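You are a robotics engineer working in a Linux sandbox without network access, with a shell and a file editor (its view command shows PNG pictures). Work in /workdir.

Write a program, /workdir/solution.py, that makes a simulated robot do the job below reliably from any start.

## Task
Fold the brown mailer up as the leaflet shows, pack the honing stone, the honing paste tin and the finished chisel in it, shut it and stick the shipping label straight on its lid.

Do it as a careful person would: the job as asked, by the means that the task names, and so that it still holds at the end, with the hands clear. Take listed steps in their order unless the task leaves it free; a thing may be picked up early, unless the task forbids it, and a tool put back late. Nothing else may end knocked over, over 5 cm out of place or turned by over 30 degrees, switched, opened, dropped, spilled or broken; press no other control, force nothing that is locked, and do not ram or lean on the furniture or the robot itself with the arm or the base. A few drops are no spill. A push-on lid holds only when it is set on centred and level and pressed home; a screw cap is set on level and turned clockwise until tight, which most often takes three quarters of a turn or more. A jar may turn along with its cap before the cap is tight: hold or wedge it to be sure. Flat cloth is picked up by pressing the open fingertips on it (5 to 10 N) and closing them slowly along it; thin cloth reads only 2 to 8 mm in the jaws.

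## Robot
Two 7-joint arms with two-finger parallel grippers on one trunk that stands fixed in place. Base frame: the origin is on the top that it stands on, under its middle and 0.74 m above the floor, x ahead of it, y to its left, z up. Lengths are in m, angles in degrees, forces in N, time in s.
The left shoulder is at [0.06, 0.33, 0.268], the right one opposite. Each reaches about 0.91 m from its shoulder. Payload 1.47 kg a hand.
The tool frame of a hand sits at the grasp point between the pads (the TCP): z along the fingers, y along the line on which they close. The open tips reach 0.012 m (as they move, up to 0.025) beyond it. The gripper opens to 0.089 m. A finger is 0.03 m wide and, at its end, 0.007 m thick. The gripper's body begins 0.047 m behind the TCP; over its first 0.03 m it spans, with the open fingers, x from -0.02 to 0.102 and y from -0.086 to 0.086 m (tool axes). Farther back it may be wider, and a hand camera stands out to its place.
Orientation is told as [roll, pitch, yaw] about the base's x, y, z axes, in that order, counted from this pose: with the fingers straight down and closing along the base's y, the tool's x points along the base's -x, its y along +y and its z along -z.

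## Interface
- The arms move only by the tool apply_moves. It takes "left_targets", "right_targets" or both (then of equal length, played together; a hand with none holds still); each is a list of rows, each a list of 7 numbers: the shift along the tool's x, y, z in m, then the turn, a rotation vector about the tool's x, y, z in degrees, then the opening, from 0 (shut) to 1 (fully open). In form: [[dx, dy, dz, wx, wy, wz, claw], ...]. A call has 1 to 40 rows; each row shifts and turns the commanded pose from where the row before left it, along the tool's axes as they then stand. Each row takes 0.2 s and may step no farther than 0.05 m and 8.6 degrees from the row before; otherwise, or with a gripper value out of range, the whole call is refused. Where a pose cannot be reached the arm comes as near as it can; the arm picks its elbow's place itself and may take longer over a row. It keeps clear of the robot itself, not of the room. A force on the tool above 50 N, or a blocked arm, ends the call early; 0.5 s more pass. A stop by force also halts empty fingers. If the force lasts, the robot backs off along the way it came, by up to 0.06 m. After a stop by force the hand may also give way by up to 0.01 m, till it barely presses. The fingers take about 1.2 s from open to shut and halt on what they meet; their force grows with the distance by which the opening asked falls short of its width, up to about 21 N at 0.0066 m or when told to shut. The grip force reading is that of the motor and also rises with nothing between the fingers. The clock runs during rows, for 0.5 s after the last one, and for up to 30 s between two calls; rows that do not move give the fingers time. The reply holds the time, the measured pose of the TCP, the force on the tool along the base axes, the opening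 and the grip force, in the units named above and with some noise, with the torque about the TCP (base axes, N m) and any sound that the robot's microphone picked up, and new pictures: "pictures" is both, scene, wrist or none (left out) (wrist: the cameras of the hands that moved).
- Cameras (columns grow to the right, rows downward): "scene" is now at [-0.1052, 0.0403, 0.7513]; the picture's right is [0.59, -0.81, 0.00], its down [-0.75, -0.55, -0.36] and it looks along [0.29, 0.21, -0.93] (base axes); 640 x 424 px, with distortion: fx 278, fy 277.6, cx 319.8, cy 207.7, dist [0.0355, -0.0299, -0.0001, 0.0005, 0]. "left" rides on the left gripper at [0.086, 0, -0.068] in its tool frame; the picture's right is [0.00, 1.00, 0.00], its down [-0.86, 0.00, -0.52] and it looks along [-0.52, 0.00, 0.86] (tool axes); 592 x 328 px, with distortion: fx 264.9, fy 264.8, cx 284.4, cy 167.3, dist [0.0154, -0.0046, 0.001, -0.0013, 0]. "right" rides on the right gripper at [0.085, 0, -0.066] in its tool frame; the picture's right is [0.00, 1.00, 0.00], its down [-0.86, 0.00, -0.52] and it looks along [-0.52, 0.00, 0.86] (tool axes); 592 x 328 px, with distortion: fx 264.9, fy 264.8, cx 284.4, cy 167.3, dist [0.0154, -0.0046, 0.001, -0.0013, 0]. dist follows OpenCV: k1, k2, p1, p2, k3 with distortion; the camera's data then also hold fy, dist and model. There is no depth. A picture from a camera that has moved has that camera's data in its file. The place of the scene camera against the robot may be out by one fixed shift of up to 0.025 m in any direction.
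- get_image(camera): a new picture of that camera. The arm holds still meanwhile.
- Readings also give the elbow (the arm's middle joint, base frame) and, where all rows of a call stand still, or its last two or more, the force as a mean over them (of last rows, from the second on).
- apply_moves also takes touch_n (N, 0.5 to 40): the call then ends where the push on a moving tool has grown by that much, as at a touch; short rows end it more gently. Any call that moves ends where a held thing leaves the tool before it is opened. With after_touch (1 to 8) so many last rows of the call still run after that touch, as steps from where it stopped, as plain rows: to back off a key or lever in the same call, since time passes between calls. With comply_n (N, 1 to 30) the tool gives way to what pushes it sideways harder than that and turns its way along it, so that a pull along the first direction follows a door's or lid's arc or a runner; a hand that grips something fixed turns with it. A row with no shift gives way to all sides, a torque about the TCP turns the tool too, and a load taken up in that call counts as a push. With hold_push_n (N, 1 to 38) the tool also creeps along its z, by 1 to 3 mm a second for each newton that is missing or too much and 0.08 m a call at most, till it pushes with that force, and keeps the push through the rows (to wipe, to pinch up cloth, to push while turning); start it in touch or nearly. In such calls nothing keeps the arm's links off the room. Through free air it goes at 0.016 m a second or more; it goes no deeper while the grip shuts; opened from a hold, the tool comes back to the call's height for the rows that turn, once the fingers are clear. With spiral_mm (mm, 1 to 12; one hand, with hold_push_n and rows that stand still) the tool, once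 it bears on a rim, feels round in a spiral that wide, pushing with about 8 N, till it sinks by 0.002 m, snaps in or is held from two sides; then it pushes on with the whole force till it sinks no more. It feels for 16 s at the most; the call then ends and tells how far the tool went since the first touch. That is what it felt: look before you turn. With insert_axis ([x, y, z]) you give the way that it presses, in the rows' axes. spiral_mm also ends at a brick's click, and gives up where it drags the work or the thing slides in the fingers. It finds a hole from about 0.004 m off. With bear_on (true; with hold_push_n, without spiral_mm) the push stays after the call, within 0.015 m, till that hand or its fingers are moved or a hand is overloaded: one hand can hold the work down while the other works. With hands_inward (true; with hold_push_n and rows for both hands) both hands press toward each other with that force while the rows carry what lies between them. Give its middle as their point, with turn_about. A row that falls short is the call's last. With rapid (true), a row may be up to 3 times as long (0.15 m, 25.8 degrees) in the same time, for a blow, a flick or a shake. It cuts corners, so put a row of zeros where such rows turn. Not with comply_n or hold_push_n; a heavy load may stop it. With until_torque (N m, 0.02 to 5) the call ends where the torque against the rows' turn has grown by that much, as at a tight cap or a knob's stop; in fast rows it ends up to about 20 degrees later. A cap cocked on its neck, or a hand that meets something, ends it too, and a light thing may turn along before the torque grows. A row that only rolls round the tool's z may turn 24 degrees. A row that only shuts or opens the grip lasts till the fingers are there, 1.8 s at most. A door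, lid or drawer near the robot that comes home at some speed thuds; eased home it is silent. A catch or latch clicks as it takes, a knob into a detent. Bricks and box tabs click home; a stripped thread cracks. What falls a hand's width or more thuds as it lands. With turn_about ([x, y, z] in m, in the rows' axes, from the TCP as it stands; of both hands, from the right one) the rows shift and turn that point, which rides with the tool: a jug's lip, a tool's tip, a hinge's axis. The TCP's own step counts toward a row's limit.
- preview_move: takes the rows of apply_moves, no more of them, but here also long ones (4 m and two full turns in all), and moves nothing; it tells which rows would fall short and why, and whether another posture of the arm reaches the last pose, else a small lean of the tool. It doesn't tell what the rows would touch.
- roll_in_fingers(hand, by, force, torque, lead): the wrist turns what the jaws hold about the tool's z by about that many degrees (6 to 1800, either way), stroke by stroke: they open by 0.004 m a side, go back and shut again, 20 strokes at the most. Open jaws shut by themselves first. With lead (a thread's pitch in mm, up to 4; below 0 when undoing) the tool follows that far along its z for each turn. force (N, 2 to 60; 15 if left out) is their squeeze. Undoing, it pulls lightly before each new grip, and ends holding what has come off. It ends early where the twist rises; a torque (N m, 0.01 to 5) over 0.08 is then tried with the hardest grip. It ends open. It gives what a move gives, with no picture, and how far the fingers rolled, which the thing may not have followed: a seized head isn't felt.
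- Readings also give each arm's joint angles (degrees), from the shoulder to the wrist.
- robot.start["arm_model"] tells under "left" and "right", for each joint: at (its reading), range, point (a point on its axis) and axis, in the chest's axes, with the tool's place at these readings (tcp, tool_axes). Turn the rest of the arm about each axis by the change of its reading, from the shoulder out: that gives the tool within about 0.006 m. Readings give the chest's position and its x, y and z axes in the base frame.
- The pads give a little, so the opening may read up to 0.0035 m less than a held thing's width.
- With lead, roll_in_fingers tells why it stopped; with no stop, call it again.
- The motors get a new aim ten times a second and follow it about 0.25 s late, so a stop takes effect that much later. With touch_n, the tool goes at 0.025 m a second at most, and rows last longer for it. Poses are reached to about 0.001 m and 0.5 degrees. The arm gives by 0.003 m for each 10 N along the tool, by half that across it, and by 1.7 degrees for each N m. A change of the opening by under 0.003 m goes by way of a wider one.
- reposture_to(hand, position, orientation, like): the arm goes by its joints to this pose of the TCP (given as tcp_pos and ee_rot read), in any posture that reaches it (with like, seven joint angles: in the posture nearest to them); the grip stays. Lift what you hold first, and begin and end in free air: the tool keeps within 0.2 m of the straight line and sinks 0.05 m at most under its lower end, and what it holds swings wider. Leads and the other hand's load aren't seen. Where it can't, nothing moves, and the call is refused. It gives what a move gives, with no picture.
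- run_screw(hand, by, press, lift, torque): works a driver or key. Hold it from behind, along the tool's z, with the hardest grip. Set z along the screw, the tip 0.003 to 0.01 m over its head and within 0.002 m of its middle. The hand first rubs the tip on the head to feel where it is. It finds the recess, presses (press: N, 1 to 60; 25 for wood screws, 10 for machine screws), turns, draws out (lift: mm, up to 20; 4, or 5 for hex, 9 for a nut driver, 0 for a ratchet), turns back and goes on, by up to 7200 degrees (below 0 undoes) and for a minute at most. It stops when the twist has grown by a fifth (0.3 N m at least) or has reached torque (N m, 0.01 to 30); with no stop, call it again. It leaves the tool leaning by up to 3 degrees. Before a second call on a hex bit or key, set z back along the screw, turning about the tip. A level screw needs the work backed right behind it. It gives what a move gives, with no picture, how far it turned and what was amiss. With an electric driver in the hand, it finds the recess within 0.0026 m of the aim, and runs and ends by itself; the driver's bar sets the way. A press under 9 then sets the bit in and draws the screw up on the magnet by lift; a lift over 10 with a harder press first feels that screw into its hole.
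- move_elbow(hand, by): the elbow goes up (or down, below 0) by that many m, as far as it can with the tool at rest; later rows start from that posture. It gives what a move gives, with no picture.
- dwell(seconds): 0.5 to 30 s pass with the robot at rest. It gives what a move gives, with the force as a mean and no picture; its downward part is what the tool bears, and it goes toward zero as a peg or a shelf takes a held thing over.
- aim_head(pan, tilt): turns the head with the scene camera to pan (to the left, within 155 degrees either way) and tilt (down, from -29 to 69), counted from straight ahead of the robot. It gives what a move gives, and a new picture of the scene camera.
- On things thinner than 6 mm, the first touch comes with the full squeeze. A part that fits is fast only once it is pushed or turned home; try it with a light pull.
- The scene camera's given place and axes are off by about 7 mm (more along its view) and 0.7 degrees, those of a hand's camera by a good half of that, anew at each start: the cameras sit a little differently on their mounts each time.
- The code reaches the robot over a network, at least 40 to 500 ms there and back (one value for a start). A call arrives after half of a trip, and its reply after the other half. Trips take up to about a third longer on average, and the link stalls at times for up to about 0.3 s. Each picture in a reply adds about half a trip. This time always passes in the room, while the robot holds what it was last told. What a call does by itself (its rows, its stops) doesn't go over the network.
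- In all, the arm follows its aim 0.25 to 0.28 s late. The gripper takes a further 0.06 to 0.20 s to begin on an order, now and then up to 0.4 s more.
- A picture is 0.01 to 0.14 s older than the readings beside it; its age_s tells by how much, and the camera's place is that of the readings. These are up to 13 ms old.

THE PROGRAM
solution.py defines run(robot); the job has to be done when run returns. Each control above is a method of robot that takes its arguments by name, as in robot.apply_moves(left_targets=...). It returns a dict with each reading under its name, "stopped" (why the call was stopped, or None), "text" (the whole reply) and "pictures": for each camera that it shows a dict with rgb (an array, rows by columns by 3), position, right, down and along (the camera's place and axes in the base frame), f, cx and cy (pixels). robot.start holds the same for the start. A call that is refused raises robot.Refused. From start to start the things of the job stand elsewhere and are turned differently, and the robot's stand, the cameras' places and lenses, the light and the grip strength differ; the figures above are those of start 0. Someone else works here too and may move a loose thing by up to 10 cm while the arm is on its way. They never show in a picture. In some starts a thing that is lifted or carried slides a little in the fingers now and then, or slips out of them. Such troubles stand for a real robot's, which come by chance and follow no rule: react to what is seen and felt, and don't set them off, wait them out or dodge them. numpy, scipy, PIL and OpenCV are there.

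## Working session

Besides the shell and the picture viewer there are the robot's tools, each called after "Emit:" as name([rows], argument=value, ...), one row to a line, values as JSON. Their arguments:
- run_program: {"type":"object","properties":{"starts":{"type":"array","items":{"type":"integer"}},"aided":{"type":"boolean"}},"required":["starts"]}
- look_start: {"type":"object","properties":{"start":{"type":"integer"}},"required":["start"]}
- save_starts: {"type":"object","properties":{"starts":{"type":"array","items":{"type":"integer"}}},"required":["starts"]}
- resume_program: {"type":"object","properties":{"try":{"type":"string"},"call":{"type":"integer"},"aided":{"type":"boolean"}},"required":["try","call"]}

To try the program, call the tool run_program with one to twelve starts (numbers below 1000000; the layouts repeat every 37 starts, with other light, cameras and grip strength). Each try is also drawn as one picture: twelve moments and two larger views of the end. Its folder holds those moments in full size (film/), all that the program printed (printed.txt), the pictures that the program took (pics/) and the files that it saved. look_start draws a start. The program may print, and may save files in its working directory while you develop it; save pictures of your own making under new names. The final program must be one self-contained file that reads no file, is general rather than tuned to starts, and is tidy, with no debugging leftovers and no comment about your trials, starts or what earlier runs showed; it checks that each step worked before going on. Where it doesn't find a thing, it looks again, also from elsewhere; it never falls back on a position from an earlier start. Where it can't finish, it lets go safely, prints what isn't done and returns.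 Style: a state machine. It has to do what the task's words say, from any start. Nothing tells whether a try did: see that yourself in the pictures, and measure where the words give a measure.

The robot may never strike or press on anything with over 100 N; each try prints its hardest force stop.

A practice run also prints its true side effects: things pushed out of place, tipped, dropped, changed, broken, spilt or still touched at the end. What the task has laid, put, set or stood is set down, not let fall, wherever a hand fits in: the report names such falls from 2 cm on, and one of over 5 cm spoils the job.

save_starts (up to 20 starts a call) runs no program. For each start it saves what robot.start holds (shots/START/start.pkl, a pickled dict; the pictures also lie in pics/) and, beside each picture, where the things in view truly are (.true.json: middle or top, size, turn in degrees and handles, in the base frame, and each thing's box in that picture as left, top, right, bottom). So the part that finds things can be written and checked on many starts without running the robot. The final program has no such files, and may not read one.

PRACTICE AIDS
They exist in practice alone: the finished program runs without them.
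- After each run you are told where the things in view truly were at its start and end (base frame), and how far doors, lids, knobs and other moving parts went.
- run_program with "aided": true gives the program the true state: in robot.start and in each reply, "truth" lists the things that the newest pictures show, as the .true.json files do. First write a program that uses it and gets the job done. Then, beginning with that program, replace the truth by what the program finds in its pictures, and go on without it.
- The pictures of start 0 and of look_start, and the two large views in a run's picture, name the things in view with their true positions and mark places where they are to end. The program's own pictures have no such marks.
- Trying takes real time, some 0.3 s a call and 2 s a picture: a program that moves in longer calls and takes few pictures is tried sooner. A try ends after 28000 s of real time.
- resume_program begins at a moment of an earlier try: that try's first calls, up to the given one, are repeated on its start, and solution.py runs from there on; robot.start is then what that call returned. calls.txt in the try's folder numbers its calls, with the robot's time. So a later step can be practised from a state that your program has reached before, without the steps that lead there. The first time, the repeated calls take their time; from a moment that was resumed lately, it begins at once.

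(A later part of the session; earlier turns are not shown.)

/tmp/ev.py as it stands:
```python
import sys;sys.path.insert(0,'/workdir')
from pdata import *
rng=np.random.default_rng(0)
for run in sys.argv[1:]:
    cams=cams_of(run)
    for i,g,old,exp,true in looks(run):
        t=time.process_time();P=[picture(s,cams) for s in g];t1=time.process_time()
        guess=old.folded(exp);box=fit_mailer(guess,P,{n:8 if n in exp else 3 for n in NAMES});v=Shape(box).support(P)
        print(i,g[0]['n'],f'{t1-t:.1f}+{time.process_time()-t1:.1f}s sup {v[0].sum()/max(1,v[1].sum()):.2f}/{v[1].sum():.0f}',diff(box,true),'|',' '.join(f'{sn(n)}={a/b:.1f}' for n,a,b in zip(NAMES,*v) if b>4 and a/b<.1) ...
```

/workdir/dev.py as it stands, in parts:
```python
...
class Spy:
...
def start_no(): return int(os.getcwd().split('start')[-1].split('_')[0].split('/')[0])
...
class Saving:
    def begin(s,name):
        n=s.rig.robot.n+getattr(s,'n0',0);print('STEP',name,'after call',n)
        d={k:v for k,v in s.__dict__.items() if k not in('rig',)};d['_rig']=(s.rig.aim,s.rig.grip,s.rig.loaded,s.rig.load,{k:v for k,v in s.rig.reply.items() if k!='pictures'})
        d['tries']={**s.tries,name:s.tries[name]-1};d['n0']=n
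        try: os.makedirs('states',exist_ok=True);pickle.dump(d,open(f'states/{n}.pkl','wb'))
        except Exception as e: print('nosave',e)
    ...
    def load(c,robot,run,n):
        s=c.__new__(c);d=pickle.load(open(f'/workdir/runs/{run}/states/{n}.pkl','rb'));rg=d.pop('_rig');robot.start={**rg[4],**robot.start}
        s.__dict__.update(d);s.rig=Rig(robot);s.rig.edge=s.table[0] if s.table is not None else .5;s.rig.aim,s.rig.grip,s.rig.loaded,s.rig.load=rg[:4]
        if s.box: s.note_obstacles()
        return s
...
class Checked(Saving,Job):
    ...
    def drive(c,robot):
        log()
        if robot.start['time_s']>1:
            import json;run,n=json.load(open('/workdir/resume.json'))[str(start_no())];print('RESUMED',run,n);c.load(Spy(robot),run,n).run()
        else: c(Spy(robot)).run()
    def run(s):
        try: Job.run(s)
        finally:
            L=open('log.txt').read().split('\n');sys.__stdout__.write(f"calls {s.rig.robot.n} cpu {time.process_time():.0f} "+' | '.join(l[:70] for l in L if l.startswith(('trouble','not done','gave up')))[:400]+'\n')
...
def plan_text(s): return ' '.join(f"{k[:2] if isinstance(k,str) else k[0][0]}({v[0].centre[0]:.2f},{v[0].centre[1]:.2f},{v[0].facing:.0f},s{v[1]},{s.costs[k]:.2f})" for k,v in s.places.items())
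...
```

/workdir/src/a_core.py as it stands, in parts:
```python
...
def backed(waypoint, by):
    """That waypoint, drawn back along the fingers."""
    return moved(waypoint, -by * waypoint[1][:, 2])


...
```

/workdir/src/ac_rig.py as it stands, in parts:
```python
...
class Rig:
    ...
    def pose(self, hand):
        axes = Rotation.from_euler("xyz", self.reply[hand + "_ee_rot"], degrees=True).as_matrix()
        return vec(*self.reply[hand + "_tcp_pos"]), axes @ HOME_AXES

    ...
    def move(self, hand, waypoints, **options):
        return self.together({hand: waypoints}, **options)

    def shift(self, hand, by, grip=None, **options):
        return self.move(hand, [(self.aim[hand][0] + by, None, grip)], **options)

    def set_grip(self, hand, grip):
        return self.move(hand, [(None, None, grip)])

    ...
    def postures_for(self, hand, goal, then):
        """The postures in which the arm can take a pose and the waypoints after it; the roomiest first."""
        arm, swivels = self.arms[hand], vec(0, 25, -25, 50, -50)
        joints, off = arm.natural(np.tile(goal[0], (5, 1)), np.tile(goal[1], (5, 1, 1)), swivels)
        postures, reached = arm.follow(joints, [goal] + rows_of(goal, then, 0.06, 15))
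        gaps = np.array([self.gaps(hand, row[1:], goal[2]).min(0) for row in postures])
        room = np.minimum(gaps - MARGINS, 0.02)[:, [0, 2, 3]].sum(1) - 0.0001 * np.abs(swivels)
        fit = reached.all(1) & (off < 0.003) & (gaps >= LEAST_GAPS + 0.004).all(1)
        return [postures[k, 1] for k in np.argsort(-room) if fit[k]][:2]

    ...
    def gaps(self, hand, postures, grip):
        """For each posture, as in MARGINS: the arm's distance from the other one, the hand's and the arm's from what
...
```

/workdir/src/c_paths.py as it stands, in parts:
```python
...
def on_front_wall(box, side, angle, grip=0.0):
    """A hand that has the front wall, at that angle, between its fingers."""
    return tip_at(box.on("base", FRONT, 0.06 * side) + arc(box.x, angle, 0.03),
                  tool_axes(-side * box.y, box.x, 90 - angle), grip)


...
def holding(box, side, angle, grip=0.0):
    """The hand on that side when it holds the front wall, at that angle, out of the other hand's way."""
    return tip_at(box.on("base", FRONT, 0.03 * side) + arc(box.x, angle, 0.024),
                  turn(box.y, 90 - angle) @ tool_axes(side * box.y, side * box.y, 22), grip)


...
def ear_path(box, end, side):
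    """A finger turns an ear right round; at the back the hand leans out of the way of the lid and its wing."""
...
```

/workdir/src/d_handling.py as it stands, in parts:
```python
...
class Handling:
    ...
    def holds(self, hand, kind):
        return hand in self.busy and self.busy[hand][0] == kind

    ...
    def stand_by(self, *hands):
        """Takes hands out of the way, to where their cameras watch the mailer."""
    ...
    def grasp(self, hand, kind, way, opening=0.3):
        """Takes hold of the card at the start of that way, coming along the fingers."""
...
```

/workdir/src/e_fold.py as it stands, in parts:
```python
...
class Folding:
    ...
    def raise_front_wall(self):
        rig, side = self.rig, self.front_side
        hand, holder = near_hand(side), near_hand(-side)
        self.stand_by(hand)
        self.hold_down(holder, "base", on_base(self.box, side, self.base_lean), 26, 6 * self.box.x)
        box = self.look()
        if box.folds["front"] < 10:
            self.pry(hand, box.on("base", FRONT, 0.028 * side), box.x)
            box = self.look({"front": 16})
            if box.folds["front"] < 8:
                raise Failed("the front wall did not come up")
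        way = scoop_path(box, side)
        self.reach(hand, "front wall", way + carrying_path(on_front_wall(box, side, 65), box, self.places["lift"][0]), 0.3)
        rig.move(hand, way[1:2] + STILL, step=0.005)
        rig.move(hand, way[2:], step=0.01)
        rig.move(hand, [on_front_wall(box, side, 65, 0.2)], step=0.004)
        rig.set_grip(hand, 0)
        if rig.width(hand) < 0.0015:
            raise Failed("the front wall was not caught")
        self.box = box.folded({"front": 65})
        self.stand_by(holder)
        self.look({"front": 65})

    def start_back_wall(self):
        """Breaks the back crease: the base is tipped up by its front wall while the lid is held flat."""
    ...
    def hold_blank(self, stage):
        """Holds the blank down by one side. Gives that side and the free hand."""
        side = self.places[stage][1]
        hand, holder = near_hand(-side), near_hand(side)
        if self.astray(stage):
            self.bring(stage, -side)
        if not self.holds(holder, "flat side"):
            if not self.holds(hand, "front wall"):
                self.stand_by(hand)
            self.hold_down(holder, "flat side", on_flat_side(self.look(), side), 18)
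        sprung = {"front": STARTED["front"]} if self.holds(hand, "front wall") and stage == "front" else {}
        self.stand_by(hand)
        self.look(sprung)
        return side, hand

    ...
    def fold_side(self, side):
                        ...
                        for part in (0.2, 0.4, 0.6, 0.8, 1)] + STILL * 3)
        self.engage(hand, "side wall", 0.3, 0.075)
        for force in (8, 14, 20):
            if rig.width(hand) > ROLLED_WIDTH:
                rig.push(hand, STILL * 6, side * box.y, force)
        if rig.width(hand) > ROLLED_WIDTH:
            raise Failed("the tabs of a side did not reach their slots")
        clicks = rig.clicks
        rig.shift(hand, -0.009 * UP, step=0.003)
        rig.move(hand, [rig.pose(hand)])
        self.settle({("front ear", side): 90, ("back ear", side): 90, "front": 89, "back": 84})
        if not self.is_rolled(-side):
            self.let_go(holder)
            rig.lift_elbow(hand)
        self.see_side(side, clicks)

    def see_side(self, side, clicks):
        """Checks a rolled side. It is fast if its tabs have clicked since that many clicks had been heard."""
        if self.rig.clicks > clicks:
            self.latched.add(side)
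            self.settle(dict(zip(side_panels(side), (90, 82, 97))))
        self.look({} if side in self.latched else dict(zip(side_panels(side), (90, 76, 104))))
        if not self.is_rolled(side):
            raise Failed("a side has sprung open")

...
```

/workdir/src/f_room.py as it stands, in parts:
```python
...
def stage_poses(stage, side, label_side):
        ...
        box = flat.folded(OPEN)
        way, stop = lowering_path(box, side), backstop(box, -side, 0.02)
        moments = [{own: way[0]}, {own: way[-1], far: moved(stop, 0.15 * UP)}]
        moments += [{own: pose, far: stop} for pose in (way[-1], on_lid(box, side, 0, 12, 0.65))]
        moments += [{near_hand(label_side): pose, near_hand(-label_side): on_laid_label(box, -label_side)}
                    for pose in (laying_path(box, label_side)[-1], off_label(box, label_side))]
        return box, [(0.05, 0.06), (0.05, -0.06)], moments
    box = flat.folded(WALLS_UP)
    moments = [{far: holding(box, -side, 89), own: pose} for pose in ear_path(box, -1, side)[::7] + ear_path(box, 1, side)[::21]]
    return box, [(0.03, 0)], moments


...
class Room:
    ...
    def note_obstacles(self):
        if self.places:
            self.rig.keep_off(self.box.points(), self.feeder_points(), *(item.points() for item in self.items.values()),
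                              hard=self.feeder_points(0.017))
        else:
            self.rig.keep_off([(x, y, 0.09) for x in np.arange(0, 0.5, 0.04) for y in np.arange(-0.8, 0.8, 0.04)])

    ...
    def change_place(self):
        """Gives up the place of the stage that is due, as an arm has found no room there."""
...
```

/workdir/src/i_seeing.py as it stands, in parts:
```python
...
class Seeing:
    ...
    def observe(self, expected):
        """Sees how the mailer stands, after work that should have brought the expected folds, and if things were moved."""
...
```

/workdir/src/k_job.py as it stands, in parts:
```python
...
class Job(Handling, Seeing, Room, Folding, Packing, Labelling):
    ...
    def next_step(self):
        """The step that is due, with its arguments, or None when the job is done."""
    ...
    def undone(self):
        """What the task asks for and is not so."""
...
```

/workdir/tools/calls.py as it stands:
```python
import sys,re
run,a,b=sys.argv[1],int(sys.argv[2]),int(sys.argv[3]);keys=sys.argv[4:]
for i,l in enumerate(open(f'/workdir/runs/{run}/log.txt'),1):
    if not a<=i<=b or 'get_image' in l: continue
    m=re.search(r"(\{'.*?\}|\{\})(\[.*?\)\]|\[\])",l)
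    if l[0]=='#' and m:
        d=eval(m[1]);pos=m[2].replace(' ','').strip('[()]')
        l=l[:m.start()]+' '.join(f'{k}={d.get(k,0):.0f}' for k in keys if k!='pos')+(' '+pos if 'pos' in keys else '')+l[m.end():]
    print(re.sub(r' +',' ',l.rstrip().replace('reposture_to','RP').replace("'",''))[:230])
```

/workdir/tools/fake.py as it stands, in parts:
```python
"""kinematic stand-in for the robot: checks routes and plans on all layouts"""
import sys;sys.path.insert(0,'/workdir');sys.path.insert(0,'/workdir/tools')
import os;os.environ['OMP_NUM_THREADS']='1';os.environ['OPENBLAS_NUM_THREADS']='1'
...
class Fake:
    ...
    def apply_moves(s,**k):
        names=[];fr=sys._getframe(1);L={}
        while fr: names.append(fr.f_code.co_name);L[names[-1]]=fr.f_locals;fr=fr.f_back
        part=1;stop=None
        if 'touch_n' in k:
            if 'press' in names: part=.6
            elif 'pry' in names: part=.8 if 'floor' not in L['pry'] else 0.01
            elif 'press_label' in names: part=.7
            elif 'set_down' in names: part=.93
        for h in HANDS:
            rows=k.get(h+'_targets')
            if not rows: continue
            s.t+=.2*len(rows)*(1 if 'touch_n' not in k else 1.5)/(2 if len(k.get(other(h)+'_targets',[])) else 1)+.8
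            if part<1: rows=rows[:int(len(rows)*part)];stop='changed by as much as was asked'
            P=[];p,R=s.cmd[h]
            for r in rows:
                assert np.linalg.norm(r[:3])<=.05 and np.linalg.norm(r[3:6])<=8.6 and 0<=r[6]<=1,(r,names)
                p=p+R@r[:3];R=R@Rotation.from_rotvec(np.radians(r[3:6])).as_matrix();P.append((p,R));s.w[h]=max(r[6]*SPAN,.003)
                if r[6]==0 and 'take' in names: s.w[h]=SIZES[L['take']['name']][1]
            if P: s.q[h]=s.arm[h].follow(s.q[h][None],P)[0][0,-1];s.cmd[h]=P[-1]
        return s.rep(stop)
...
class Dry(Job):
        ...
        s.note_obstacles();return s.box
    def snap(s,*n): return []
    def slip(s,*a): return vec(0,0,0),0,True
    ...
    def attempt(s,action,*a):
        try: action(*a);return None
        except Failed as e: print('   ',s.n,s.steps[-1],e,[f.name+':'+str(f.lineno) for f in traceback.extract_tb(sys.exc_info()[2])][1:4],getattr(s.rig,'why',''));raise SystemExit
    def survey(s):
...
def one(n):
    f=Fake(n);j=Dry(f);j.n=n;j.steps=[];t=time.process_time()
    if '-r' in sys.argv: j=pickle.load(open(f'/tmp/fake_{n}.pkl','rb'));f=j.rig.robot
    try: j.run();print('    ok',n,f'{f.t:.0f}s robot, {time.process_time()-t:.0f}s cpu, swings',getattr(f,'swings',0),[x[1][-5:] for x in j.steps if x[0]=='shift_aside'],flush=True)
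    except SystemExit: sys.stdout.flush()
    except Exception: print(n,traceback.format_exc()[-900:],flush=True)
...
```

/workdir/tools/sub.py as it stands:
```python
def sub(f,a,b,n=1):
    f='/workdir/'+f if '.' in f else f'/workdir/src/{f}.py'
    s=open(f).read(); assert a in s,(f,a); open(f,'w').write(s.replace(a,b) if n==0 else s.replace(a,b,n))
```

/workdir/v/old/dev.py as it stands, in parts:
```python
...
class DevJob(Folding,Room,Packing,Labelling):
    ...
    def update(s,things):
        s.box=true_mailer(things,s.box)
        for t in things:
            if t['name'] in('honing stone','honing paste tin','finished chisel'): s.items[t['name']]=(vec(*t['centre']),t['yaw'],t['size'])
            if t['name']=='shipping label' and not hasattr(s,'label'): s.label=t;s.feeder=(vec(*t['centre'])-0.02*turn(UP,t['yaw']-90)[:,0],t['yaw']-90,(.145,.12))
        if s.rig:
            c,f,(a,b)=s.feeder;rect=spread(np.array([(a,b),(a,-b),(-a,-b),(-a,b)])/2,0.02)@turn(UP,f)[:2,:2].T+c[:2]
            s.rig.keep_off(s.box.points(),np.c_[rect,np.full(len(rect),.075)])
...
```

```bash
cd /workdir; cat > /tmp/e2.py <<'EOF'
import sys;sys.path.insert(0,'/workdir/tools')
from sub import sub
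sub('e_fold','''        self.stand_by(holder)
        if not self.holds(hand, "front wall"):
            self.grasp(hand, "front wall", [on_front_wall(self.box, side, self.box.folds["front"], 0.4)])
''','''        if not self.holds(holder, "flat side"):
            self.stand_by(holder)
        if not self.holds(hand, "front wall"):
            self.grasp(hand, "front wall", [on_front_wall(self.box, side, self.box.folds["front"], 0.4)])
''')
sub('tools/fake.py',"if r[6]==0 and 'take' in names:","if r[6]==0 and 'fold_side' in names: s.w[h]=.009\n                if r[6]==0 and 'take' in names:")
EOF
python /tmp/e2.py; python tools/ev.py 071_start65:17,18,22 071_start63:20,25 2>&1 | cut -c1-150; timeout 560 python tools/fake.py 19 14 32 11 17 8 25 6 2>&1 | sed -E 's/^([0-9]+ [0-9]+s [-0-9 ]+) (li\([^)]*\) fr\([^)]*\)).* (si\()/\1 \2 \3/' | cut -c1-250
```

```text
071_start65 n=3 min sup [0.39 0.48 0.49] med 0.48
  17 3.8s sup 0.48 tip 1/[19] ( 4.4, 0.2, 0.1) lid:13/8
  18 1.1s sup 0.39 tip 1/[9] ( 1.0, 0.2, 0.2) back:8/21 lid:26/10
  22 3.8s sup 0.49 tip 1/[24] ( 6.8,-0.0, 0.1) 
071_start63 n=2 min sup [0.39 0.41] med 0.40
  20 7.3s sup 0.41 tip 1/[9] ( 1.5,-0.1,-0.3) front:35/47 back:14/9
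  25 2.7s sup 0.39 tip 0/[11] ( 2.4,-0.7,-0.5) front:57/37 back:15/25
14 19s -1 8 1 li(0.36,-0.16,0,s1,0.16) fr(0.36,-0.16,0,s1,0.00) si(0.33,-0.12,-10,s-1,0.12) w(0.33,-0.12,-10,s1,0.05) w(0.31,-0.12,30,s-1,0.22) tu(0.31,-0.12,30,s-1,0.05) fi(0.31,-0.12,30,s-1,0.16)
view 19 left -25
19 22s -1 8 1 li(0.35,-0.16,-10,s1,0.16) fr(0.28,-0.16,-20,s1,0.15) si(0.33,-0.12,0,s-1,0.09) w(0.33,-0.08,-10,s1,0.23) w(0.28,-0.04,30,s-1,0.26) tu(0.28,-0.04,30,s-1,0.05) fi(0.28,-0.04,30,s-1,0.03)
    ok 14 671s robot, 76s cpu, swings 101 ['stone']
    ok 19 689s robot, 95s cpu, swings 101 ['hisel']
32 20s -1 8 1 li(0.36,-0.16,-10,s1,0.23) fr(0.36,-0.08,20,s1,0.09) si(0.33,-0.08,0,s-1,0.04) w(0.33,-0.08,-10,s1,0.21) w(0.28,-0.04,30,s-1,0.26) tu(0.28,-0.04,30,s-1,0.05) fi(0.28,-0.04,30,s-1,0.03)
11 20s 1 0 1 li(0.36,0.16,0,s-1,0.17) fr(0.36,0.16,0,s-1,0.00) si(0.36,0.12,0,s1,0.06) w(0.36,0.20,-10,s1,0.20) w(0.34,0.20,0,s-1,0.17) tu(0.34,0.20,0,s1,0.02) fi(0.34,0.20,0,s1,0.00)
    ok 32 670s robot, 93s cpu, swings 101 []
    ok 11 716s robot, 85s cpu, swings 112 []
17 22s 1 0 1 li(0.38,0.12,10,s-1,0.14) fr(0.35,0.12,-10,s-1,0.05) si(0.33,0.08,0,s1,0.04) w(0.28,0.20,-30,s1,0.25) w(0.30,0.16,0,s-1,0.27) tu(0.30,0.16,0,s1,0.00) fi(0.30,0.16,0,s1,0.02)
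8 21s 1 0 1 li(0.36,0.16,10,s-1,0.14) fr(0.35,0.12,-10,s-1,0.13) si(0.33,0.08,0,s1,0.04) w(0.28,0.20,-30,s1,0.25) w(0.30,0.16,0,s-1,0.27) tu(0.30,0.16,0,s1,0.00) fi(0.30,0.16,0,s1,0.02)
    8 ('fold_ears', -1) no free way was found for the right hand ['fold_ears:142', 'reach:54', 'go:49'] 
25 24s -1 8 1 li(0.35,-0.16,0,s1,0.25) fr(0.35,-0.16,0,s1,0.00) si(0.33,-0.12,-10,s-1,0.14) w(0.33,-0.12,-10,s1,0.06) w(0.30,-0.08,30,s-1,0.23) tu(0.30,-0.08,30,s-1,0.03) fi(0.30,-0.08,30,s-1,0.03)
    ok 17 724s robot, 79s cpu, swings 111 []
6 23s -1 8 1 li(0.35,-0.16,-10,s1,0.17) fr(0.35,-0.16,0,s1,0.03) si(0.32,-0.12,-10,s-1,0.17) w(0.32,-0.12,-10,s1,0.07) w(0.30,-0.08,30,s-1,0.23) tu(0.30,-0.08,30,s-1,0.03) fi(0.30,-0.08,30,s-1,0.03)
   elbow [-35. -16.  66. 165.  35.  25.   7.] [ 22.  -8.   0. 167.   0.  21.  32.]
    ok 25 673s robot, 77s cpu, swings 102 ['hisel']
   elbow [-35. -17.  66. 166.  37.  26.   6.] [ 22.  -9.   0. 168.  -0.  21.  32.]
    ok 6 693s robot, 84s cpu, swings 104 []
```

```bash
cd /workdir; cat > /tmp/e3.py <<'EOF'
import sys;sys.path.insert(0,'/workdir/tools')
from sub import sub
sub('tools/fake.py',"getattr(s.rig,'why',''));raise SystemExit","getattr(s.rig,'why',''),flush=True);s.rig.why='';return e")
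sub('tools/fake.py',"    def snap(s,*n): return []","    def observe(s,e): s.note_obstacles()\n    def snap(s,*n): return []")
sub('tools/fake.py',"print('    ok',n,","print('    ok' if not j.undone() else '    FAILED',n,")
sub('ac_rig','''        return [postures[k, 1] for k in np.argsort(-room) if fit[k]][:2]''','''        self.why = fit.sum(), reached.all(1).sum(), gaps[room.argmax()].round(3), self.gaps(hand, postures[room.argmax(), 1:], goal[2]).argmin(0)  #DEBUG
        return [postures[k, 1] for k in np.argsort(-room) if fit[k]][:2]''')
EOF
python /tmp/e3.py; timeout 580 python tools/fake.py 8 26 15 21 22 28 2>&1 | cut -c1-330
```

```text
8 0s 1 0 1 li(0.36,0.16,10,s-1,0.14) fr(0.35,0.12,-10,s-1,0.13) ba(0.35,0.12,-10,s-1,0.06) e(0.33,0.12,-10,s1,0.04) e(0.33,0.12,-10,s-1,0.04) si(0.33,0.08,0,s1,0.04) w(0.28,0.20,-30,s1,0.25) w(0.30,0.16,0,s-1,0.27) tu(0.30,0.16,0,s1,0.00) fi(0.30,0.16,0,s1,0.02)
    8 ('fold_ears', -1) no free way was found for the right hand ['fold_ears:142', 'reach:54', 'go:49'] (np.int64(0), np.int64(3), array([ 0.079, -0.01 ,  0.015, -0.025]), array([22,  4,  0,  0]))
26 21s 1 0 1 li(0.33,0.12,10,s-1,0.49) fr(0.31,0.12,-10,s-1,0.05) ba(0.33,0.04,-10,s-1,1.32) e(0.28,0.04,-20,s1,0.15) e(0.28,0.08,20,s-1,0.11) si(0.28,0.08,0,s1,0.16) w(0.26,0.24,-20,s1,0.32) w(0.28,0.24,0,s-1,0.49) tu(0.26,0.12,0,s1,0.33) fi(0.26,0.12,0,s1,0.11)
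    ok 8 761s robot, 41s cpu, swings 112 ['hisel']
15 20s 1 8 1 li(0.36,0.20,20,s-1,0.18) fr(0.32,0.16,10,s-1,0.06) ba(0.32,0.16,10,s-1,0.01) e(0.35,0.20,0,s1,0.09) e(0.35,0.20,0,s-1,0.00) si(0.32,0.16,10,s1,0.16) w(0.32,0.20,-20,s1,0.21) w(0.32,0.20,0,s-1,0.18) tu(0.32,0.20,0,s1,0.03) fi(0.32,0.20,0,s1,0.01)
   elbow [-37. -18.  61. 168.  38.  26.  -2.] [ 14. -11.   0. 170.   0.  21.  24.]
    ok 15 718s robot, 68s cpu, swings 112 []
view 21 left -25
view 21 left 100
21 22s -1 8 1 li(0.36,-0.16,0,s1,0.20) fr(0.36,-0.16,0,s1,0.00) ba(0.36,-0.16,0,s1,0.00) e(0.36,-0.20,0,s1,0.04) e(0.36,-0.20,0,s-1,0.00) si(0.34,-0.12,-10,s-1,0.12) w(0.34,-0.12,-10,s1,0.04) w(0.31,-0.12,20,s-1,0.26) tu(0.31,-0.12,20,s-1,0.03) fi(0.31,-0.12,20,s-1,0.07)
   elbow [-25. -17.  66. 166.  38.  26.   5.] [ 32.  -9.   0. 168.   0.  21.  32.]
    26 ('pack', 'finished chisel') no free way was found for the right hand ['pack:184', 'shift_aside:173', 'go:49'] (np.int64(5), np.int64(5), array([ 0.261, -0.005,  0.229,  0.123]), array([0, 1, 1, 1]))
    ok 21 674s robot, 70s cpu, swings 102 []
22 19s 1 8 1 li(0.36,0.16,0,s-1,0.18) fr(0.36,0.16,0,s-1,0.00) ba(0.36,0.16,0,s-1,0.00) e(0.36,0.16,0,s1,0.01) e(0.36,0.16,0,s-1,0.00) si(0.36,0.12,0,s1,0.06) w(0.36,0.20,-10,s1,0.21) w(0.33,0.20,0,s-1,0.17) tu(0.33,0.20,0,s1,0.02) fi(0.33,0.20,0,s1,0.00)
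    ok 22 696s robot, 59s cpu, swings 105 []
    26 ('pack', 'finished chisel') no free way was found for the right hand ['pack:184', 'shift_aside:173', 'go:49'] (np.int64(5), np.int64(5), array([ 0.155, -0.008,  0.062,  0.168]), array([0, 1, 1, 0]))
28 23s 1 8 1 li(0.36,0.16,10,s-1,0.17) fr(0.34,0.16,0,s-1,0.03) ba(0.34,0.16,0,s-1,0.00) e(0.34,0.16,0,s1,0.04) e(0.34,0.16,0,s-1,0.00) si(0.34,0.08,0,s1,0.06) w(0.32,0.16,-20,s1,0.24) w(0.32,0.16,0,s-1,0.22) tu(0.32,0.16,0,s1,0.00) fi(0.32,0.16,0,s1,0.00)
    ok 28 715s robot, 77s cpu, swings 112 ['hisel']
    ok 26 942s robot, 413s cpu, swings 168 ['stone', 'e tin']
```

```bash
cd /workdir; cat > /tmp/e4.py <<'EOF'
import sys;sys.path.insert(0,'/workdir/tools')
from sub import sub
sub('f_room','''    moments = [{far: holding(box, -side, 89), own: pose} for pose in ear_path(box, -1, side)[::7] + ear_path(box, 1, side)[::21]]
''','''    back, front = ear_path(box, -1, side), ear_path(box, 1, side)
    moments = [{far: holding(box, -side, 89), own: pose} for pose in [backed(back[0], 0.05), *back[::7], *front[::21]]]
''')
sub('dev.py',"run,n=json.load(open('/workdir/resume.json'))[str(start_no())];print('RESUMED',run,n);c.load(Spy(robot),run,n).run()",
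"run,n,*k=json.load(open('/workdir/resume.json'))[str(start_no())];print('RESUMED',run,n);j=c.load(Spy(robot),run,n);j.steps=k[0] if k else 999;j.run()")
sub('dev.py',"    def run(s):\n","    def next_step(s):\n        s.steps=getattr(s,'steps',999)-1\n        return Job.next_step(s) if s.steps>=0 else None\n    def run(s):\n")
sub('dev.py',"s.__dict__.update(d);","s.latched=set();s.options=None;s.__dict__.update(d);")
sub('dev.py',"if k not in('rig',)}","if k not in('rig','steps')}")
EOF
python /tmp/e4.py; echo '{"45":["071_start45",200,3]}' > resume.json; cat solution.py
```

```text
import sys
sys.path.insert(0,'/workdir')
from dev import *
def run(robot): Checked.drive(robot)
```

Emit:
resume_program(try="071_start45", call=200, aided=true)

```text
start 45: the program crashed; ended at 506 s after 85 calls; force stops 0; side effects: none; picture: runs/072_start45/film.png
truly, at the start (base frame, m): brown mailer middle [0.231, 0.17, 0.002], turned 118.0 degrees; honing stone middle [0.13, -0.204, 0.009], turned 6.0 degrees; brown mailer inside top [0.227, 0.168, 0.003], turned 118.0 degrees; honing paste tin middle [0.28, -0.258, 0.009], turned 125.0 degrees; finished chisel middle [0.196, -0.118, 0.01], turned 174.0 degrees; shipping label middle [0.085, 0.523, 0.075], turned 109.0 degrees; brown mailer left inner wall middle [0.331, -0.014, 0.002], turned to 0.0 degrees (shut 90.0, open 0.0); brown mailer left front ear middle [0.375, 0.097, 0.002], turned to -0.0 degrees (shut 90.0, open 0.0); brown mailer left wall top middle [0.314, 0.016, 0.002], turned to 0.0 degrees (shut 90.0, open 0.0); brown mailer left outer wall middle [0.298, 0.047, 0.002], turned to 0.0 degrees (shut 90.0, open 0.0); brown mailer right front ear middle [0.248, 0.33, 0.002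], turned to -0.0 degrees (shut 90.0, open 0.0); brown mailer left back ear middle [0.213, 0.01, 0.002], turned to 0.0 degrees (shut 90.0, open 0.0); brown mailer front wall middle [0.312, 0.214, 0.002], turned to 0.0 degrees (shut 90.0, open 0.0); brown mailer right outer wall middle [0.164, 0.293, 0.002], turned to 0.0 degrees (shut 90.0, open 0.0); brown mailer right wall top middle [0.148, 0.324, 0.002], turned to 0.0 degrees (shut 90.0, open 0.0); brown mailer right inner wall middle [0.131, 0.354, 0.002], turned to 0.0 degrees (shut 90.0, open 0.0)
truly, at the end (base frame, m): brown mailer middle [0.307, 0.122, 0.002], turned 83.0 degrees; honing stone middle [0.13, -0.204, 0.009], turned 6.0 degrees; brown mailer inside top [0.303, 0.122, 0.003], turned 83.0 degrees; honing paste tin middle [0.28, -0.258, 0.009], turned 125.0 degrees; finished chisel middle [0.261, 0.52, 0.01], turned -135.0 degrees; shipping label middle [0.085, 0.523, 0.075], turned 109.0 degrees; brown mailer right lid wing middle [0.232, 0.251, 0.121], turned to 0.1 degrees (shut 90.0, open 0.0); brown mailer right wall top middle [0.319, 0.226, 0.066], turned to 71.2 degrees (shut 90.0, open 0.0); brown mailer left wall top middle [0.295, 0.017, 0.065], turned to 79.9 degrees (shut 90.0, open 0.0); brown mailer left lid wing middle [0.205, 0.012, 0.121], turned to 1.2 degrees (shut 90.0, open 0.0); brown mailer tuck flap middle [0.188, 0.135, 0.202], turned to -1.4 degrees (shut 90.0, open 0.0); brown mailer right inner wall middle [0.319, 0.222, 0.036], turned to 107.8 degrees (shut 90.0, open 0.0); brown mailer right outer wall middle [0.32, 0.229, 0.033], turned to 89.8 degrees (shut 90.0, open 0.0); brown mailer left inner wall middle [0.296, 0.021, 0.035], turned to 99.4 degrees (shut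 90.0, open 0.0); brown mailer left outer wall middle [0.295, 0.014, 0.033], turned to 89.6 degrees (shut 90.0, open 0.0); brown mailer lid middle [0.219, 0.132, 0.12], turned to -14.7 degrees (shut 90.0, open 0.0)
truly, parts that move: brown mailer left inner wall turns from 90 (shut) to 0 (open) degrees: 0 at the start, 0 to 109.3 on the way, 99.4 at the end; brown mailer left front ear turns from 90 (shut) to 0 (open) degrees: -0 at the start, -65.4 to 167 on the way, 89.5 at the end; brown mailer left wall top turns from 90 (shut) to 0 (open) degrees: 0 at the start, -0.6 to 90.8 on the way, 79.9 at the end; brown mailer left outer wall turns from 90 (shut) to 0 (open) degrees: 0 at the start, -0.6 to 90.4 on the way, 89.6 at the end; brown mailer right front ear turns from 90 (shut) to 0 (open) degrees: -0 at the start, -65.4 to 163.5 on the way, 89.6 at the end; brown mailer left back ear turns from 90 (shut) to 0 (open) degrees: 0 at the start, -2.9 to 171.6 on the way, 89.5 at the end; brown mailer front wall turns from 90 (shut) to 0 (open) degrees: 0 at the start, 0 to 161.6 on the way, 88.3 at the end; brown mailer right outer wall turns from 90 (shut) to 0 (open) degrees: 0 at the start, 0 to 90.4 on the way, 89.8 at the end
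calls 85 cpu 30 trouble: no free way was found for the left hand
Traceback (most recent call last):
  File "solution.py", line 4, in run
    def run(robot): Checked.drive(robot)
                    ~~~~~~~~~~~~~^^^^^^^
  File "/workdir/dev.py", line 118, in drive
    import json;run,n,*k=json.load(open('/workdir/resume.json'))[str(start_no())];print('RESUMED',run,n);j=c.load(Spy(robot),run,n);j.steps=k[0] if k else 999;j.run()
                                                                                                                                                               ~~~~~^^
  File "/workdir/dev.py", line 124, in run
    try: Job.run(s)
         ~~~~~~~^^^
  File "/workdir/src/k_job.py", line 80, in run
    self.recover(trouble)
    ~~~~~~~~~~~~^^^^^^^^^
  File "/workdir/src/k_job.py", line 112, in recover
    self.change_place()
    ~~~~~~~~~~~~~~~~~^^
  File "/workdir/src/f_room.py", line 149, in change_place
    stages, (poses, costs, _) = self.stages_left(), self.options
            ^^^^^^^^^^^^^^^^^
TypeError: cannot unpack non-iterable NoneType object
```

```bash
cd /workdir; python tools/calls.py 072_start45 1 200 back lid '-back ear' '+wall top' '+inner' '-wall top' '-inner' pos | grep -v -E "RP|travel|snap" | sed 's/ ear=/e=/g; s/wall top/t/g; s/outer/o/g; s/inner/i/g' | cut -c1-225 | sed -n 4,44p
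```

```text
LOOK 31 2.3s ( 0.5,-0.6,-0.1) {}
#6 385s set_grip:132<let_go:20 l[376.9 148.9 51.1] F=[-0.5, -0.1, 0.0] w=35.8 back=54 lid=0 -backe=91 +t=0 +i=0 -t=0 -i=0 0.309,0.119,0.002],80.0,0
#7 386s withdraw:139<let_go:22 l[382.2 177.6 113. ] F=[-0.3, -0.4, 0.1] w=35.8 back=54 lid=10 -backe=0 +t=0 +i=0 -t=0 -i=0 0.309,0.119,0.002],80.0,0
LOOK 32 2.2s ( 0.1,-0.3, 0.2) {}
#14 397s grasp:60<take_back_ear:155 r[245.1 24.5 59.6] F=[0.3, -0.1, -0.2] w=28.6 back=54 lid=10 -backe=91 +t=0 +i=0 -t=0 -i=0 0.309,0.119,0.002],80.0,0
#15 398s set_grip:132<grasp:62 r[245.1 24.5 59.3] F=[1.4, -0.3, -0.2] w=2.9 back=54 lid=10 -backe=90 +t=0 +i=0 -t=0 -i=0 0.309,0.12,0.002],80.0,0
#16 400s take_back_ear:156<fold_side:182 r[271.6 18.3 48.3] F=[-0.2, -0.7, -0.4] w=2.9 back=82 lid=10 -backe=88 +t=0 +i=0 -t=0 -i=0 0.307,0.12,0.003],82.0,2
LOOK 33 3.0s (-1.9, 0.3, 0.1) {back: 84, -be: 87}
#22 412s bend_lid_back:168<fold_side:184 l[290.3 61.1 236. ] F=[-0.3, -0.3, -0.6] w=0.0 back=82 lid=-15 -backe=87 +t=0 +i=0 -t=0 -i=0 0.305,0.122,0.003],83.0,2
#23 413s withdraw:139<let_go:22 l[289.9 73.6 274. ] F=[-1.3, -0.5, 0.3] w=0.0 back=82 lid=-15 -backe=87 +t=0 +i=0 -t=0 -i=0 0.305,0.122,0.003],83.0,2
LOOK 34 3.2s (-3.0,-0.4, 0.3) {lid: -15, back: 85}
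#29 425s fold_side:193<act:110 r[271.2 10. 46.3] F=[-0.1, -0.3, 0.0] w=2.7 back=83 lid=0 -backe=85 +t=0 +i=0 -t=1 -i=0 0.301,0.123,0.021],85.0,9
#30 426s fold_side:194<act:110 l[346. 356.6 37.2] F=[0.4, 1.4, -0.7] w=0.0 back=83 lid=0 -backe=85 +t=0 +i=0 -t=1 -i=0 0.301,0.122,0.02],86.0,9
#31 428s fold_side:195<act:110 l[344.9 362.6 39.8] F=[0.0, 0.3, -0.4] w=0.0 r[271.3 18. 46.8] F=[-0.4, -0.8, -0.5] w=3.2 back=83 lid=0 -backe=85 +t=8 +i=7 -t=1 -i=0 0.301,0.125,0.004],85.0,0
#32 431s fold_side:198<act:110 l[331.4 246. 125.7] F=[0.0, 0.8, 1.0] w=26.9 back=0 lid=0 -backe=86 +t=9 +i=8 -t=1 -i=0 0.303,0.122,0.003],84.0,1
LOOK 35 2.6s (-1.2,-0.0, 0.0) {+o: 88, +t: 11, +i: 10}
#36 440s fold_side:202<act:110 l[325.8 214.5 38.3] F=[0.2, -1.2, 0.1] w=30.7 back=0 lid=0 -backe=87 +t=85 +i=73 -t=1 -i=0 0.305,0.122,0.003],83.0,1
#37 443s fold_side:205<act:110 l[328.3 224.7 37.9] F=[-1.7, -0.4, 5.6] w=9.8 back=0 lid=0 -backe=87 +t=70 +i=110 -t=1 -i=0 0.306,0.121,0.003],83.0,1
#38 444s fold_side:214<act:110 l[328.4 224.5 37.6] F=[-11.4, 8.2, 36.7] w=9.8 r[272. 17.9 46.8] F=[2.6, 0.1, -0.8] w=2.5 back=0 lid=0 -backe=87 +t=71 +i=109 -t=1 -i=0 0.306,0.121,0.002],83.0,1
#39 445s fold_side:215<act:110 l[327.2 223.9 37.8] F=[-0.3, 1.5, 0.8] w=9.8 back=0 lid=0 -backe=88 +t=72 +i=108 -t=1 -i=0 0.304,0.121,0.002],83.0,0
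#40 446s set_grip:132<let_go:20 r[271.1 17.9 46.9] F=[0.2, -0.1, 0.1] w=28.9 back=0 lid=0 -backe=89 +t=72 +i=109 -t=1 -i=0 0.306,0.12,0.002],83.0,0
#41 447s withdraw:139<let_go:22 r[299.6 13.6 112.7] F=[-0.6, 0.4, -0.3] w=28.9 back=83 lid=0 -backe=89 +t=72 +i=109 -t=0 -i=0 0.305,0.12,0.002],83.0,0
LOOK 36 2.0s (-0.9,-0.6, 0.1) +t:76/72 +i:104/109 {+o: 90, +t: 76, +i: 104}
STEP (fold_side, -1) after call 244
#47 456s fold_side:193<act:110 l[329.3 230.7 37.9] F=[0.7, 1.1, -0.2] w=9.2 back=83 lid=0 -backe=0 +t=71 +i=109 -t=1 -i=0 0.307,0.123,0.02],83.0,10
#48 458s fold_side:194<act:110 r[ 291. -116.5 37.7] F=[-0.4, 0.3, -0.2] w=0.1 back=83 lid=0 -backe=0 +t=71 +i=109 -t=1 -i=0 0.307,0.123,0.02],83.0,10
#49 459s fold_side:195<act:110 l[329.2 225.3 37.9] F=[-0.3, 0.6, -0.1] w=9.2 r[ 292. -124.5 39.1] F=[0.6, 0.4, -0.8] w=0.1 back=83 lid=0 -backe=0 +t=72 +i=108 -t=7 -i=6 0.307,0.122,0.003],84.0,1
#50 462s fold_side:198<act:110 r[305.8 -8.7 125.5] F=[-0.1, -0.5, -1.0] w=26.0 back=0 lid=0 -backe=0 +t=71 +i=109 -t=7 -i=6 0.308,0.122,0.002],84.0,0
LOOK 37 1.9s (-0.2,-0.9, 0.2) +t:76/71 +i:105/109 -fe:85/90 {-o: 88, -t: 7, -i: 9}
#54 471s fold_side:202<act:110 r[311.6 26.9 39. ] F=[0.2, 1.3, 1.4] w=33.0 back=0 lid=0 -backe=0 +t=71 +i=109 -t=91 -i=64 0.307,0.121,0.002],83.0,0
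#55 474s fold_side:205<act:110 r[311.1 15.1 38.6] F=[-1.5, -0.9, 4.9] w=9.2 back=0 lid=0 -backe=0 +t=71 +i=109 -t=71 -i=109 0.308,0.121,0.002],84.0,0
#56 475s fold_side:214<act:110 r[311.2 15.5 38.5] F=[-6.1, -10.6, 28.3] w=9.2 back=0 lid=0 -backe=0 +t=71 +i=109 -t=71 -i=109 0.308,0.122,0.002],84.0,0
#57 476s fold_side:215<act:110 r[311.2 15. 38.5] F=[-0.5, 1.1, 2.8] w=9.2 back=0 lid=0 -backe=0 +t=71 +i=109 -t=72 -i=108 0.308,0.121,0.002],84.0,0
LOOK 38 2.9s (-0.5,-4.6, 0.5) +t:76/71 +i:105/109 -t:76/72 -i:104/108 {-o: 93, -t: 76, -i: 104}
STEP (fold_wing, 1) after call 260
#61 480s set_grip:132<let_go:20 r[311.3 14.7 38.3] F=[0.3, -0.4, 0.2] w=26.4 back=84 lid=0 -backe=0 +t=71 +i=109 -t=73 -i=106 0.308,0.121,0.002],84.0,0
#62 482s withdraw:139<let_go:22 r[312. 16.3 112. ] F=[0.4, -0.6, 0.1] w=26.4 back=0 lid=0 -backe=0 +t=71 +i=109 -t=73 -i=106 0.307,0.121,0.002],84.0,0
LOOK 39 1.4s (-0.2,-4.2, 0.3) +t:76/71 +i:105/109 {}
#69 489s press:286<hold_down:69 r[309.2 7.8 90.2] F=[0.2, -1.3, 1.6] w=0.0 back=0 lid=0 -backe=0 +t=71 +i=109 -t=80 -i=100 0.307,0.121,0.002],83.0,0 heard: click, click | stopped in row 6 (right hand): tou
#70 490s push:281<press:288 r[309.3 9.1 89.6] F=[-1.7, -2.6, 13.3] w=0.0 back=0 lid=0 -backe=0 +t=71 +i=109 -t=80 -i=100 0.307,0.122,0.002],83.0,0
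#71 492s push:281<press:292 r[309.3 9. 89.4] F=[-1.9, -4.5, 21.9] w=0.0 back=0 lid=0 -backe=0 +t=71 +i=109 -t=80 -i=100 0.307,0.122,0.002],83.0,0
```

```bash
cd /workdir; cat > /tmp/e5.py <<'EOF'
import sys;sys.path.insert(0,'/workdir/tools')
from sub import sub
sub('e_fold','''        rig.shift(hand, -0.009 * UP, step=0.003)
        rig.move(hand, [rig.pose(hand)])
''','''        self.seat(hand, side)
''')
sub('e_fold','''    def see_side(''','''    def seat(self, hand, side):
        pass

    def see_side(''')
sub('dev.py',"    def next_step(s):","    def change_place(s):\n        if s.options: Job.change_place(s);print('PLAN again',plan_text(s))\n    def next_step(s):")
EOF
python /tmp/e5.py; cp solution.py /tmp/driver.py; cat > solution.py <<'EOF'
import sys
sys.path.insert(0,'/workdir')
from dev import *
class X(Checked):
    def seat(s,hand,side):
        rig=s.rig
        if side>0:
            rig.shift(hand,-0.007*UP,step=0.003)
            for g in (0.04,0.075,0.11):
                rig.move(hand,[(None,None,g)]+STILL*2);print('grip',g,rig.reply[hand+'_grip_force'])
            rig.move(hand,[rig.pose(hand)])
            rig.set_grip(hand,0)
        else:
            rig.set_grip(hand,0.14)
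            rig.shift(hand,0.012*UP,step=0.004)
            for g in (0.09,0.055):
                rig.set_grip(hand,g);print('grip',g,rig.reply[hand+'_grip_force'])
                rig.shift(hand,-0.009*UP,step=0.003)
            rig.move(hand,[rig.pose(hand)])
            rig.set_grip(hand,0)
def run(robot): X.drive(robot)
EOF
echo '{"45":["071_start45",200,2]}' > resume.json
```

```text
(no output)
```

Emit:
resume_program(try="071_start45", call=200, aided=true)

```text
start 45: the program ran to its end; ended at 518 s after 85 calls; force stops 0; side effects: none; picture: runs/073_start45/film.png
truly, at the start (base frame, m): brown mailer middle [0.231, 0.17, 0.002], turned 118.0 degrees; honing stone middle [0.13, -0.204, 0.009], turned 6.0 degrees; brown mailer inside top [0.227, 0.168, 0.003], turned 118.0 degrees; honing paste tin middle [0.28, -0.258, 0.009], turned 125.0 degrees; finished chisel middle [0.196, -0.118, 0.01], turned 174.0 degrees; shipping label middle [0.085, 0.523, 0.075], turned 109.0 degrees; brown mailer left inner wall middle [0.331, -0.014, 0.002], turned to 0.0 degrees (shut 90.0, open 0.0); brown mailer left front ear middle [0.375, 0.097, 0.002], turned to -0.0 degrees (shut 90.0, open 0.0); brown mailer left wall top middle [0.314, 0.016, 0.002], turned to 0.0 degrees (shut 90.0, open 0.0); brown mailer left outer wall middle [0.298, 0.047, 0.002], turned to 0.0 degrees (shut 90.0, open 0.0); brown mailer right front ear middle [0.248, 0.33, 0.002], turned to -0.0 degrees (shut 90.0, open 0.0); brown mailer left back ear middle [0.213, 0.01, 0.002], turned to 0.0 degrees (shut 90.0, open 0.0); brown mailer front wall middle [0.312, 0.214, 0.002], turned to 0.0 degrees (shut 90.0, open 0.0); brown mailer right outer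 wall middle [0.164, 0.293, 0.002], turned to 0.0 degrees (shut 90.0, open 0.0); brown mailer right wall top middle [0.148, 0.324, 0.002], turned to 0.0 degrees (shut 90.0, open 0.0); brown mailer right inner wall middle [0.131, 0.354, 0.002], turned to 0.0 degrees (shut 90.0, open 0.0)
truly, at the end (base frame, m): brown mailer middle [0.31, 0.121, 0.002], turned 80.0 degrees; honing stone middle [0.13, -0.204, 0.009], turned 6.0 degrees; brown mailer inside top [0.307, 0.122, 0.003], turned 80.0 degrees; honing paste tin middle [0.28, -0.258, 0.009], turned 125.0 degrees; finished chisel middle [0.261, 0.52, 0.01], turned -135.0 degrees; shipping label middle [0.085, 0.523, 0.075], turned 109.0 degrees; brown mailer right lid wing middle [0.244, 0.256, 0.121], turned to 0.1 degrees (shut 90.0, open 0.0); brown mailer right wall top middle [0.329, 0.225, 0.066], turned to 71.3 degrees (shut 90.0, open 0.0); brown mailer left wall top middle [0.292, 0.018, 0.065], turned to 80.1 degrees (shut 90.0, open 0.0); brown mailer tuck flap middle [0.193, 0.142, 0.203], turned to -1.4 degrees (shut 90.0, open 0.0); brown mailer right front ear middle [0.363, 0.219, 0.033], turned to 89.6 degrees (shut 90.0, open 0.0); brown mailer left lid wing middle [0.202, 0.018, 0.122], turned to 1.2 degrees (shut 90.0, open 0.0); brown mailer right inner wall middle [0.328, 0.221, 0.036], turned to 107.7 degrees (shut 90.0, open 0.0); brown mailer right outer wall middle [0.33, 0.228, 0.033], turned to 89.8 degrees (shut 90.0, open 0.0); brown mailer lid middle [0.223, 0.137, 0.121], turned to -14.1 degrees (shut 90.0, open 0.0); brown mailer right back ear middle [0.292, 0.231, 0.034], turned to 89.6 degrees (shut 90.0, open 0.0)
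truly, parts that move: brown mailer left inner wall turns from 90 (shut) to 0 (open) degrees: 0 at the start, 0 to 109.6 on the way, 99.2 at the end; brown mailer left front ear turns from 90 (shut) to 0 (open) degrees: -0 at the start, -0 to 89.9 on the way, 89.5 at the end; brown mailer left wall top turns from 90 (shut) to 0 (open) degrees: 0 at the start, -0.3 to 90.9 on the way, 80.1 at the end; brown mailer left outer wall turns from 90 (shut) to 0 (open) degrees: 0 at the start, 0 to 90.3 on the way, 89.6 at the end; brown mailer right front ear turns from 90 (shut) to 0 (open) degrees: -0 at the start, -0 to 90 on the way, 89.6 at the end; brown mailer left back ear turns from 90 (shut) to 0 (open) degrees: 0 at the start, 0 to 90.6 on the way, 84.9 at the end; brown mailer front wall turns from 90 (shut) to 0 (open) degrees: 0 at the start, 0 to 90.5 on the way, 88.3 at the end; brown mailer right outer wall turns from 90 (shut) to 0 (open) degrees: 0 at the start, 0 to 90.4 on the way, 89.8 at the end
calls 85 cpu 30 not done: folding the mailer up | not done: packing the honing stone | not done: packing the honing paste tin | not done: packing the finished chisel | not done: shutting the lid | not done: sticking the label on
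```

```bash
cd /workdir; python tools/calls.py 073_start45 1 200 '+wall top' '+inner' '-wall top' '-inner' | grep -E "seat|^grip|fold_side:205|let_go:2|trouble" | sed 's/ ear=/e=/g; s/wall top/t/g; s/outer/o/g; s/inner/i/g' | cut -c1-200
```

```text
#6 385s set_grip:132<let_go:20 l[377.1 148.8 51. ] F=[0.5, -0.1, 0.0] w=36.1 +t=0 +i=0 -t=0 -i=0
#7 386s withdraw:139<let_go:22 l[382.2 177.1 112.8] F=[-0.3, -0.4, -0.1] w=36.1 +t=0 +i=0 -t=0 -i=0
#23 414s withdraw:139<let_go:22 l[291.7 73.6 273.8] F=[0.1, 0.1, 0.2] w=0.0 +t=0 +i=0 -t=0 -i=0
#38 446s fold_side:205<act:110 l[319.5 228.8 37.3] F=[-0.6, -0.8, 3.6] w=9.5 +t=70 +i=110 -t=1 -i=1
#39 447s seat:8<fold_side:214 l[319.5 228.6 36.9] F=[-10.4, 5.0, 27.7] w=9.5 +t=70 +i=110 -t=1 -i=1
#40 450s seat:10<fold_side:214 l[319.5 228.7 37.2] F=[0.5, 0.3, 0.9] w=9.2 +t=70 +i=110 -t=1 -i=1
grip 0.04 14.9
#41 451s seat:10<fold_side:214 l[319.5 228.7 37.2] F=[-0.1, 0.0, -0.1] w=9.2 +t=71 +i=109 -t=1 -i=1
grip 0.075 6.4
#42 452s seat:10<fold_side:214 l[319.5 228.8 37.1] F=[-0.2, 0.4, -0.5] w=9.7 +t=71 +i=109 -t=1 -i=1
grip 0.11 0.9
#43 453s seat:11<fold_side:214 l[319.5 229. 37.8] F=[0.9, 1.1, -0.9] w=9.7 +t=71 +i=109 -t=1 -i=1
#44 454s set_grip:132<seat:12 l[319.8 228.7 38.2] F=[0.7, 1.3, 0.3] w=9.3 +t=71 +i=109 -t=1 -i=1
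#45 456s set_grip:132<let_go:20 r[271.7 17.9 48.2] F=[-0.3, 0.4, -0.7] w=28.6 +t=71 +i=109 -t=1 -i=1
#46 457s withdraw:139<let_go:22 r[298.3 14.2 109.7] F=[-0.1, -0.4, -0.6] w=28.6 +t=71 +i=109 -t=1 -i=0
#66 495s fold_side:205<act:110 r[304.9 15. 37.8] F=[0.7, 1.1, 3.5] w=9.3 +t=71 +i=109 -t=70 -i=110
#67 496s set_grip:132<seat:14 r[303.9 14.7 35.3] F=[0.6, -0.1, 0.6] w=12.6 +t=71 +i=109 -t=76 -i=104
#68 498s seat:15<fold_side:214 r[304.9 14.4 48.5] F=[0.2, 0.3, -0.5] w=12.6 +t=71 +i=109 -t=76 -i=103
#69 499s set_grip:132<seat:17 r[304.7 14.9 48.4] F=[0.5, 1.8, 0.7] w=9.6 +t=71 +i=109 -t=77 -i=103
grip 0.09 5.5
#70 500s seat:18<fold_side:214 r[305.3 15.1 43.5] F=[-1.6, -1.5, 7.5] w=9.6 +t=71 +i=109 -t=80 -i=100
#71 502s set_grip:132<seat:17 r[305.6 15.3 42.8] F=[-1.3, -1.5, 8.0] w=9.6 +t=71 +i=109 -t=80 -i=100 heard: click, click
grip 0.055 11.9
#72 503s seat:18<fold_side:214 r[305.8 15.5 39.4] F=[-1.8, -4.2, 18.6] w=9.6 +t=71 +i=109 -t=80 -i=100
#73 504s seat:19<fold_side:214 r[304.1 15.5 39.9] F=[1.3, -0.7, 0.6] w=9.6 +t=71 +i=109 -t=80 -i=100
#74 505s set_grip:132<seat:20 l[340.6 223.3 37.7] F=[-0.8, 2.9, 0.1] w=9.3 r[304.2 15.9 39.8] F=[0.2, -2.2, 1.0] w=9.3 +t=71 +i=109 -t=80 -i=100
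#78 509s set_grip:132<let_go:20 r[304.2 16.6 40.3] F=[-0.4, -0.4, 0.1] w=26.2 +t=71 +i=109 -t=80 -i=99
#79 510s withdraw:139<let_go:22 r[307.6 14.9 113.9] F=[-0.2, 0.4, 0.3] w=26.2 +t=71 +i=109 -t=80 -i=99
#80 511s set_grip:132<let_go:20 l[340.5 222.4 37.6] F=[-0.1, 0.4, -0.7] w=26.6 +t=71 +i=108 -t=80 -i=99
#81 512s withdraw:139<let_go:22 l[340.5 222.7 110. ] F=[0.5, -0.6, 0.1] w=26.6 +t=71 +i=108 -t=80 -i=99
```

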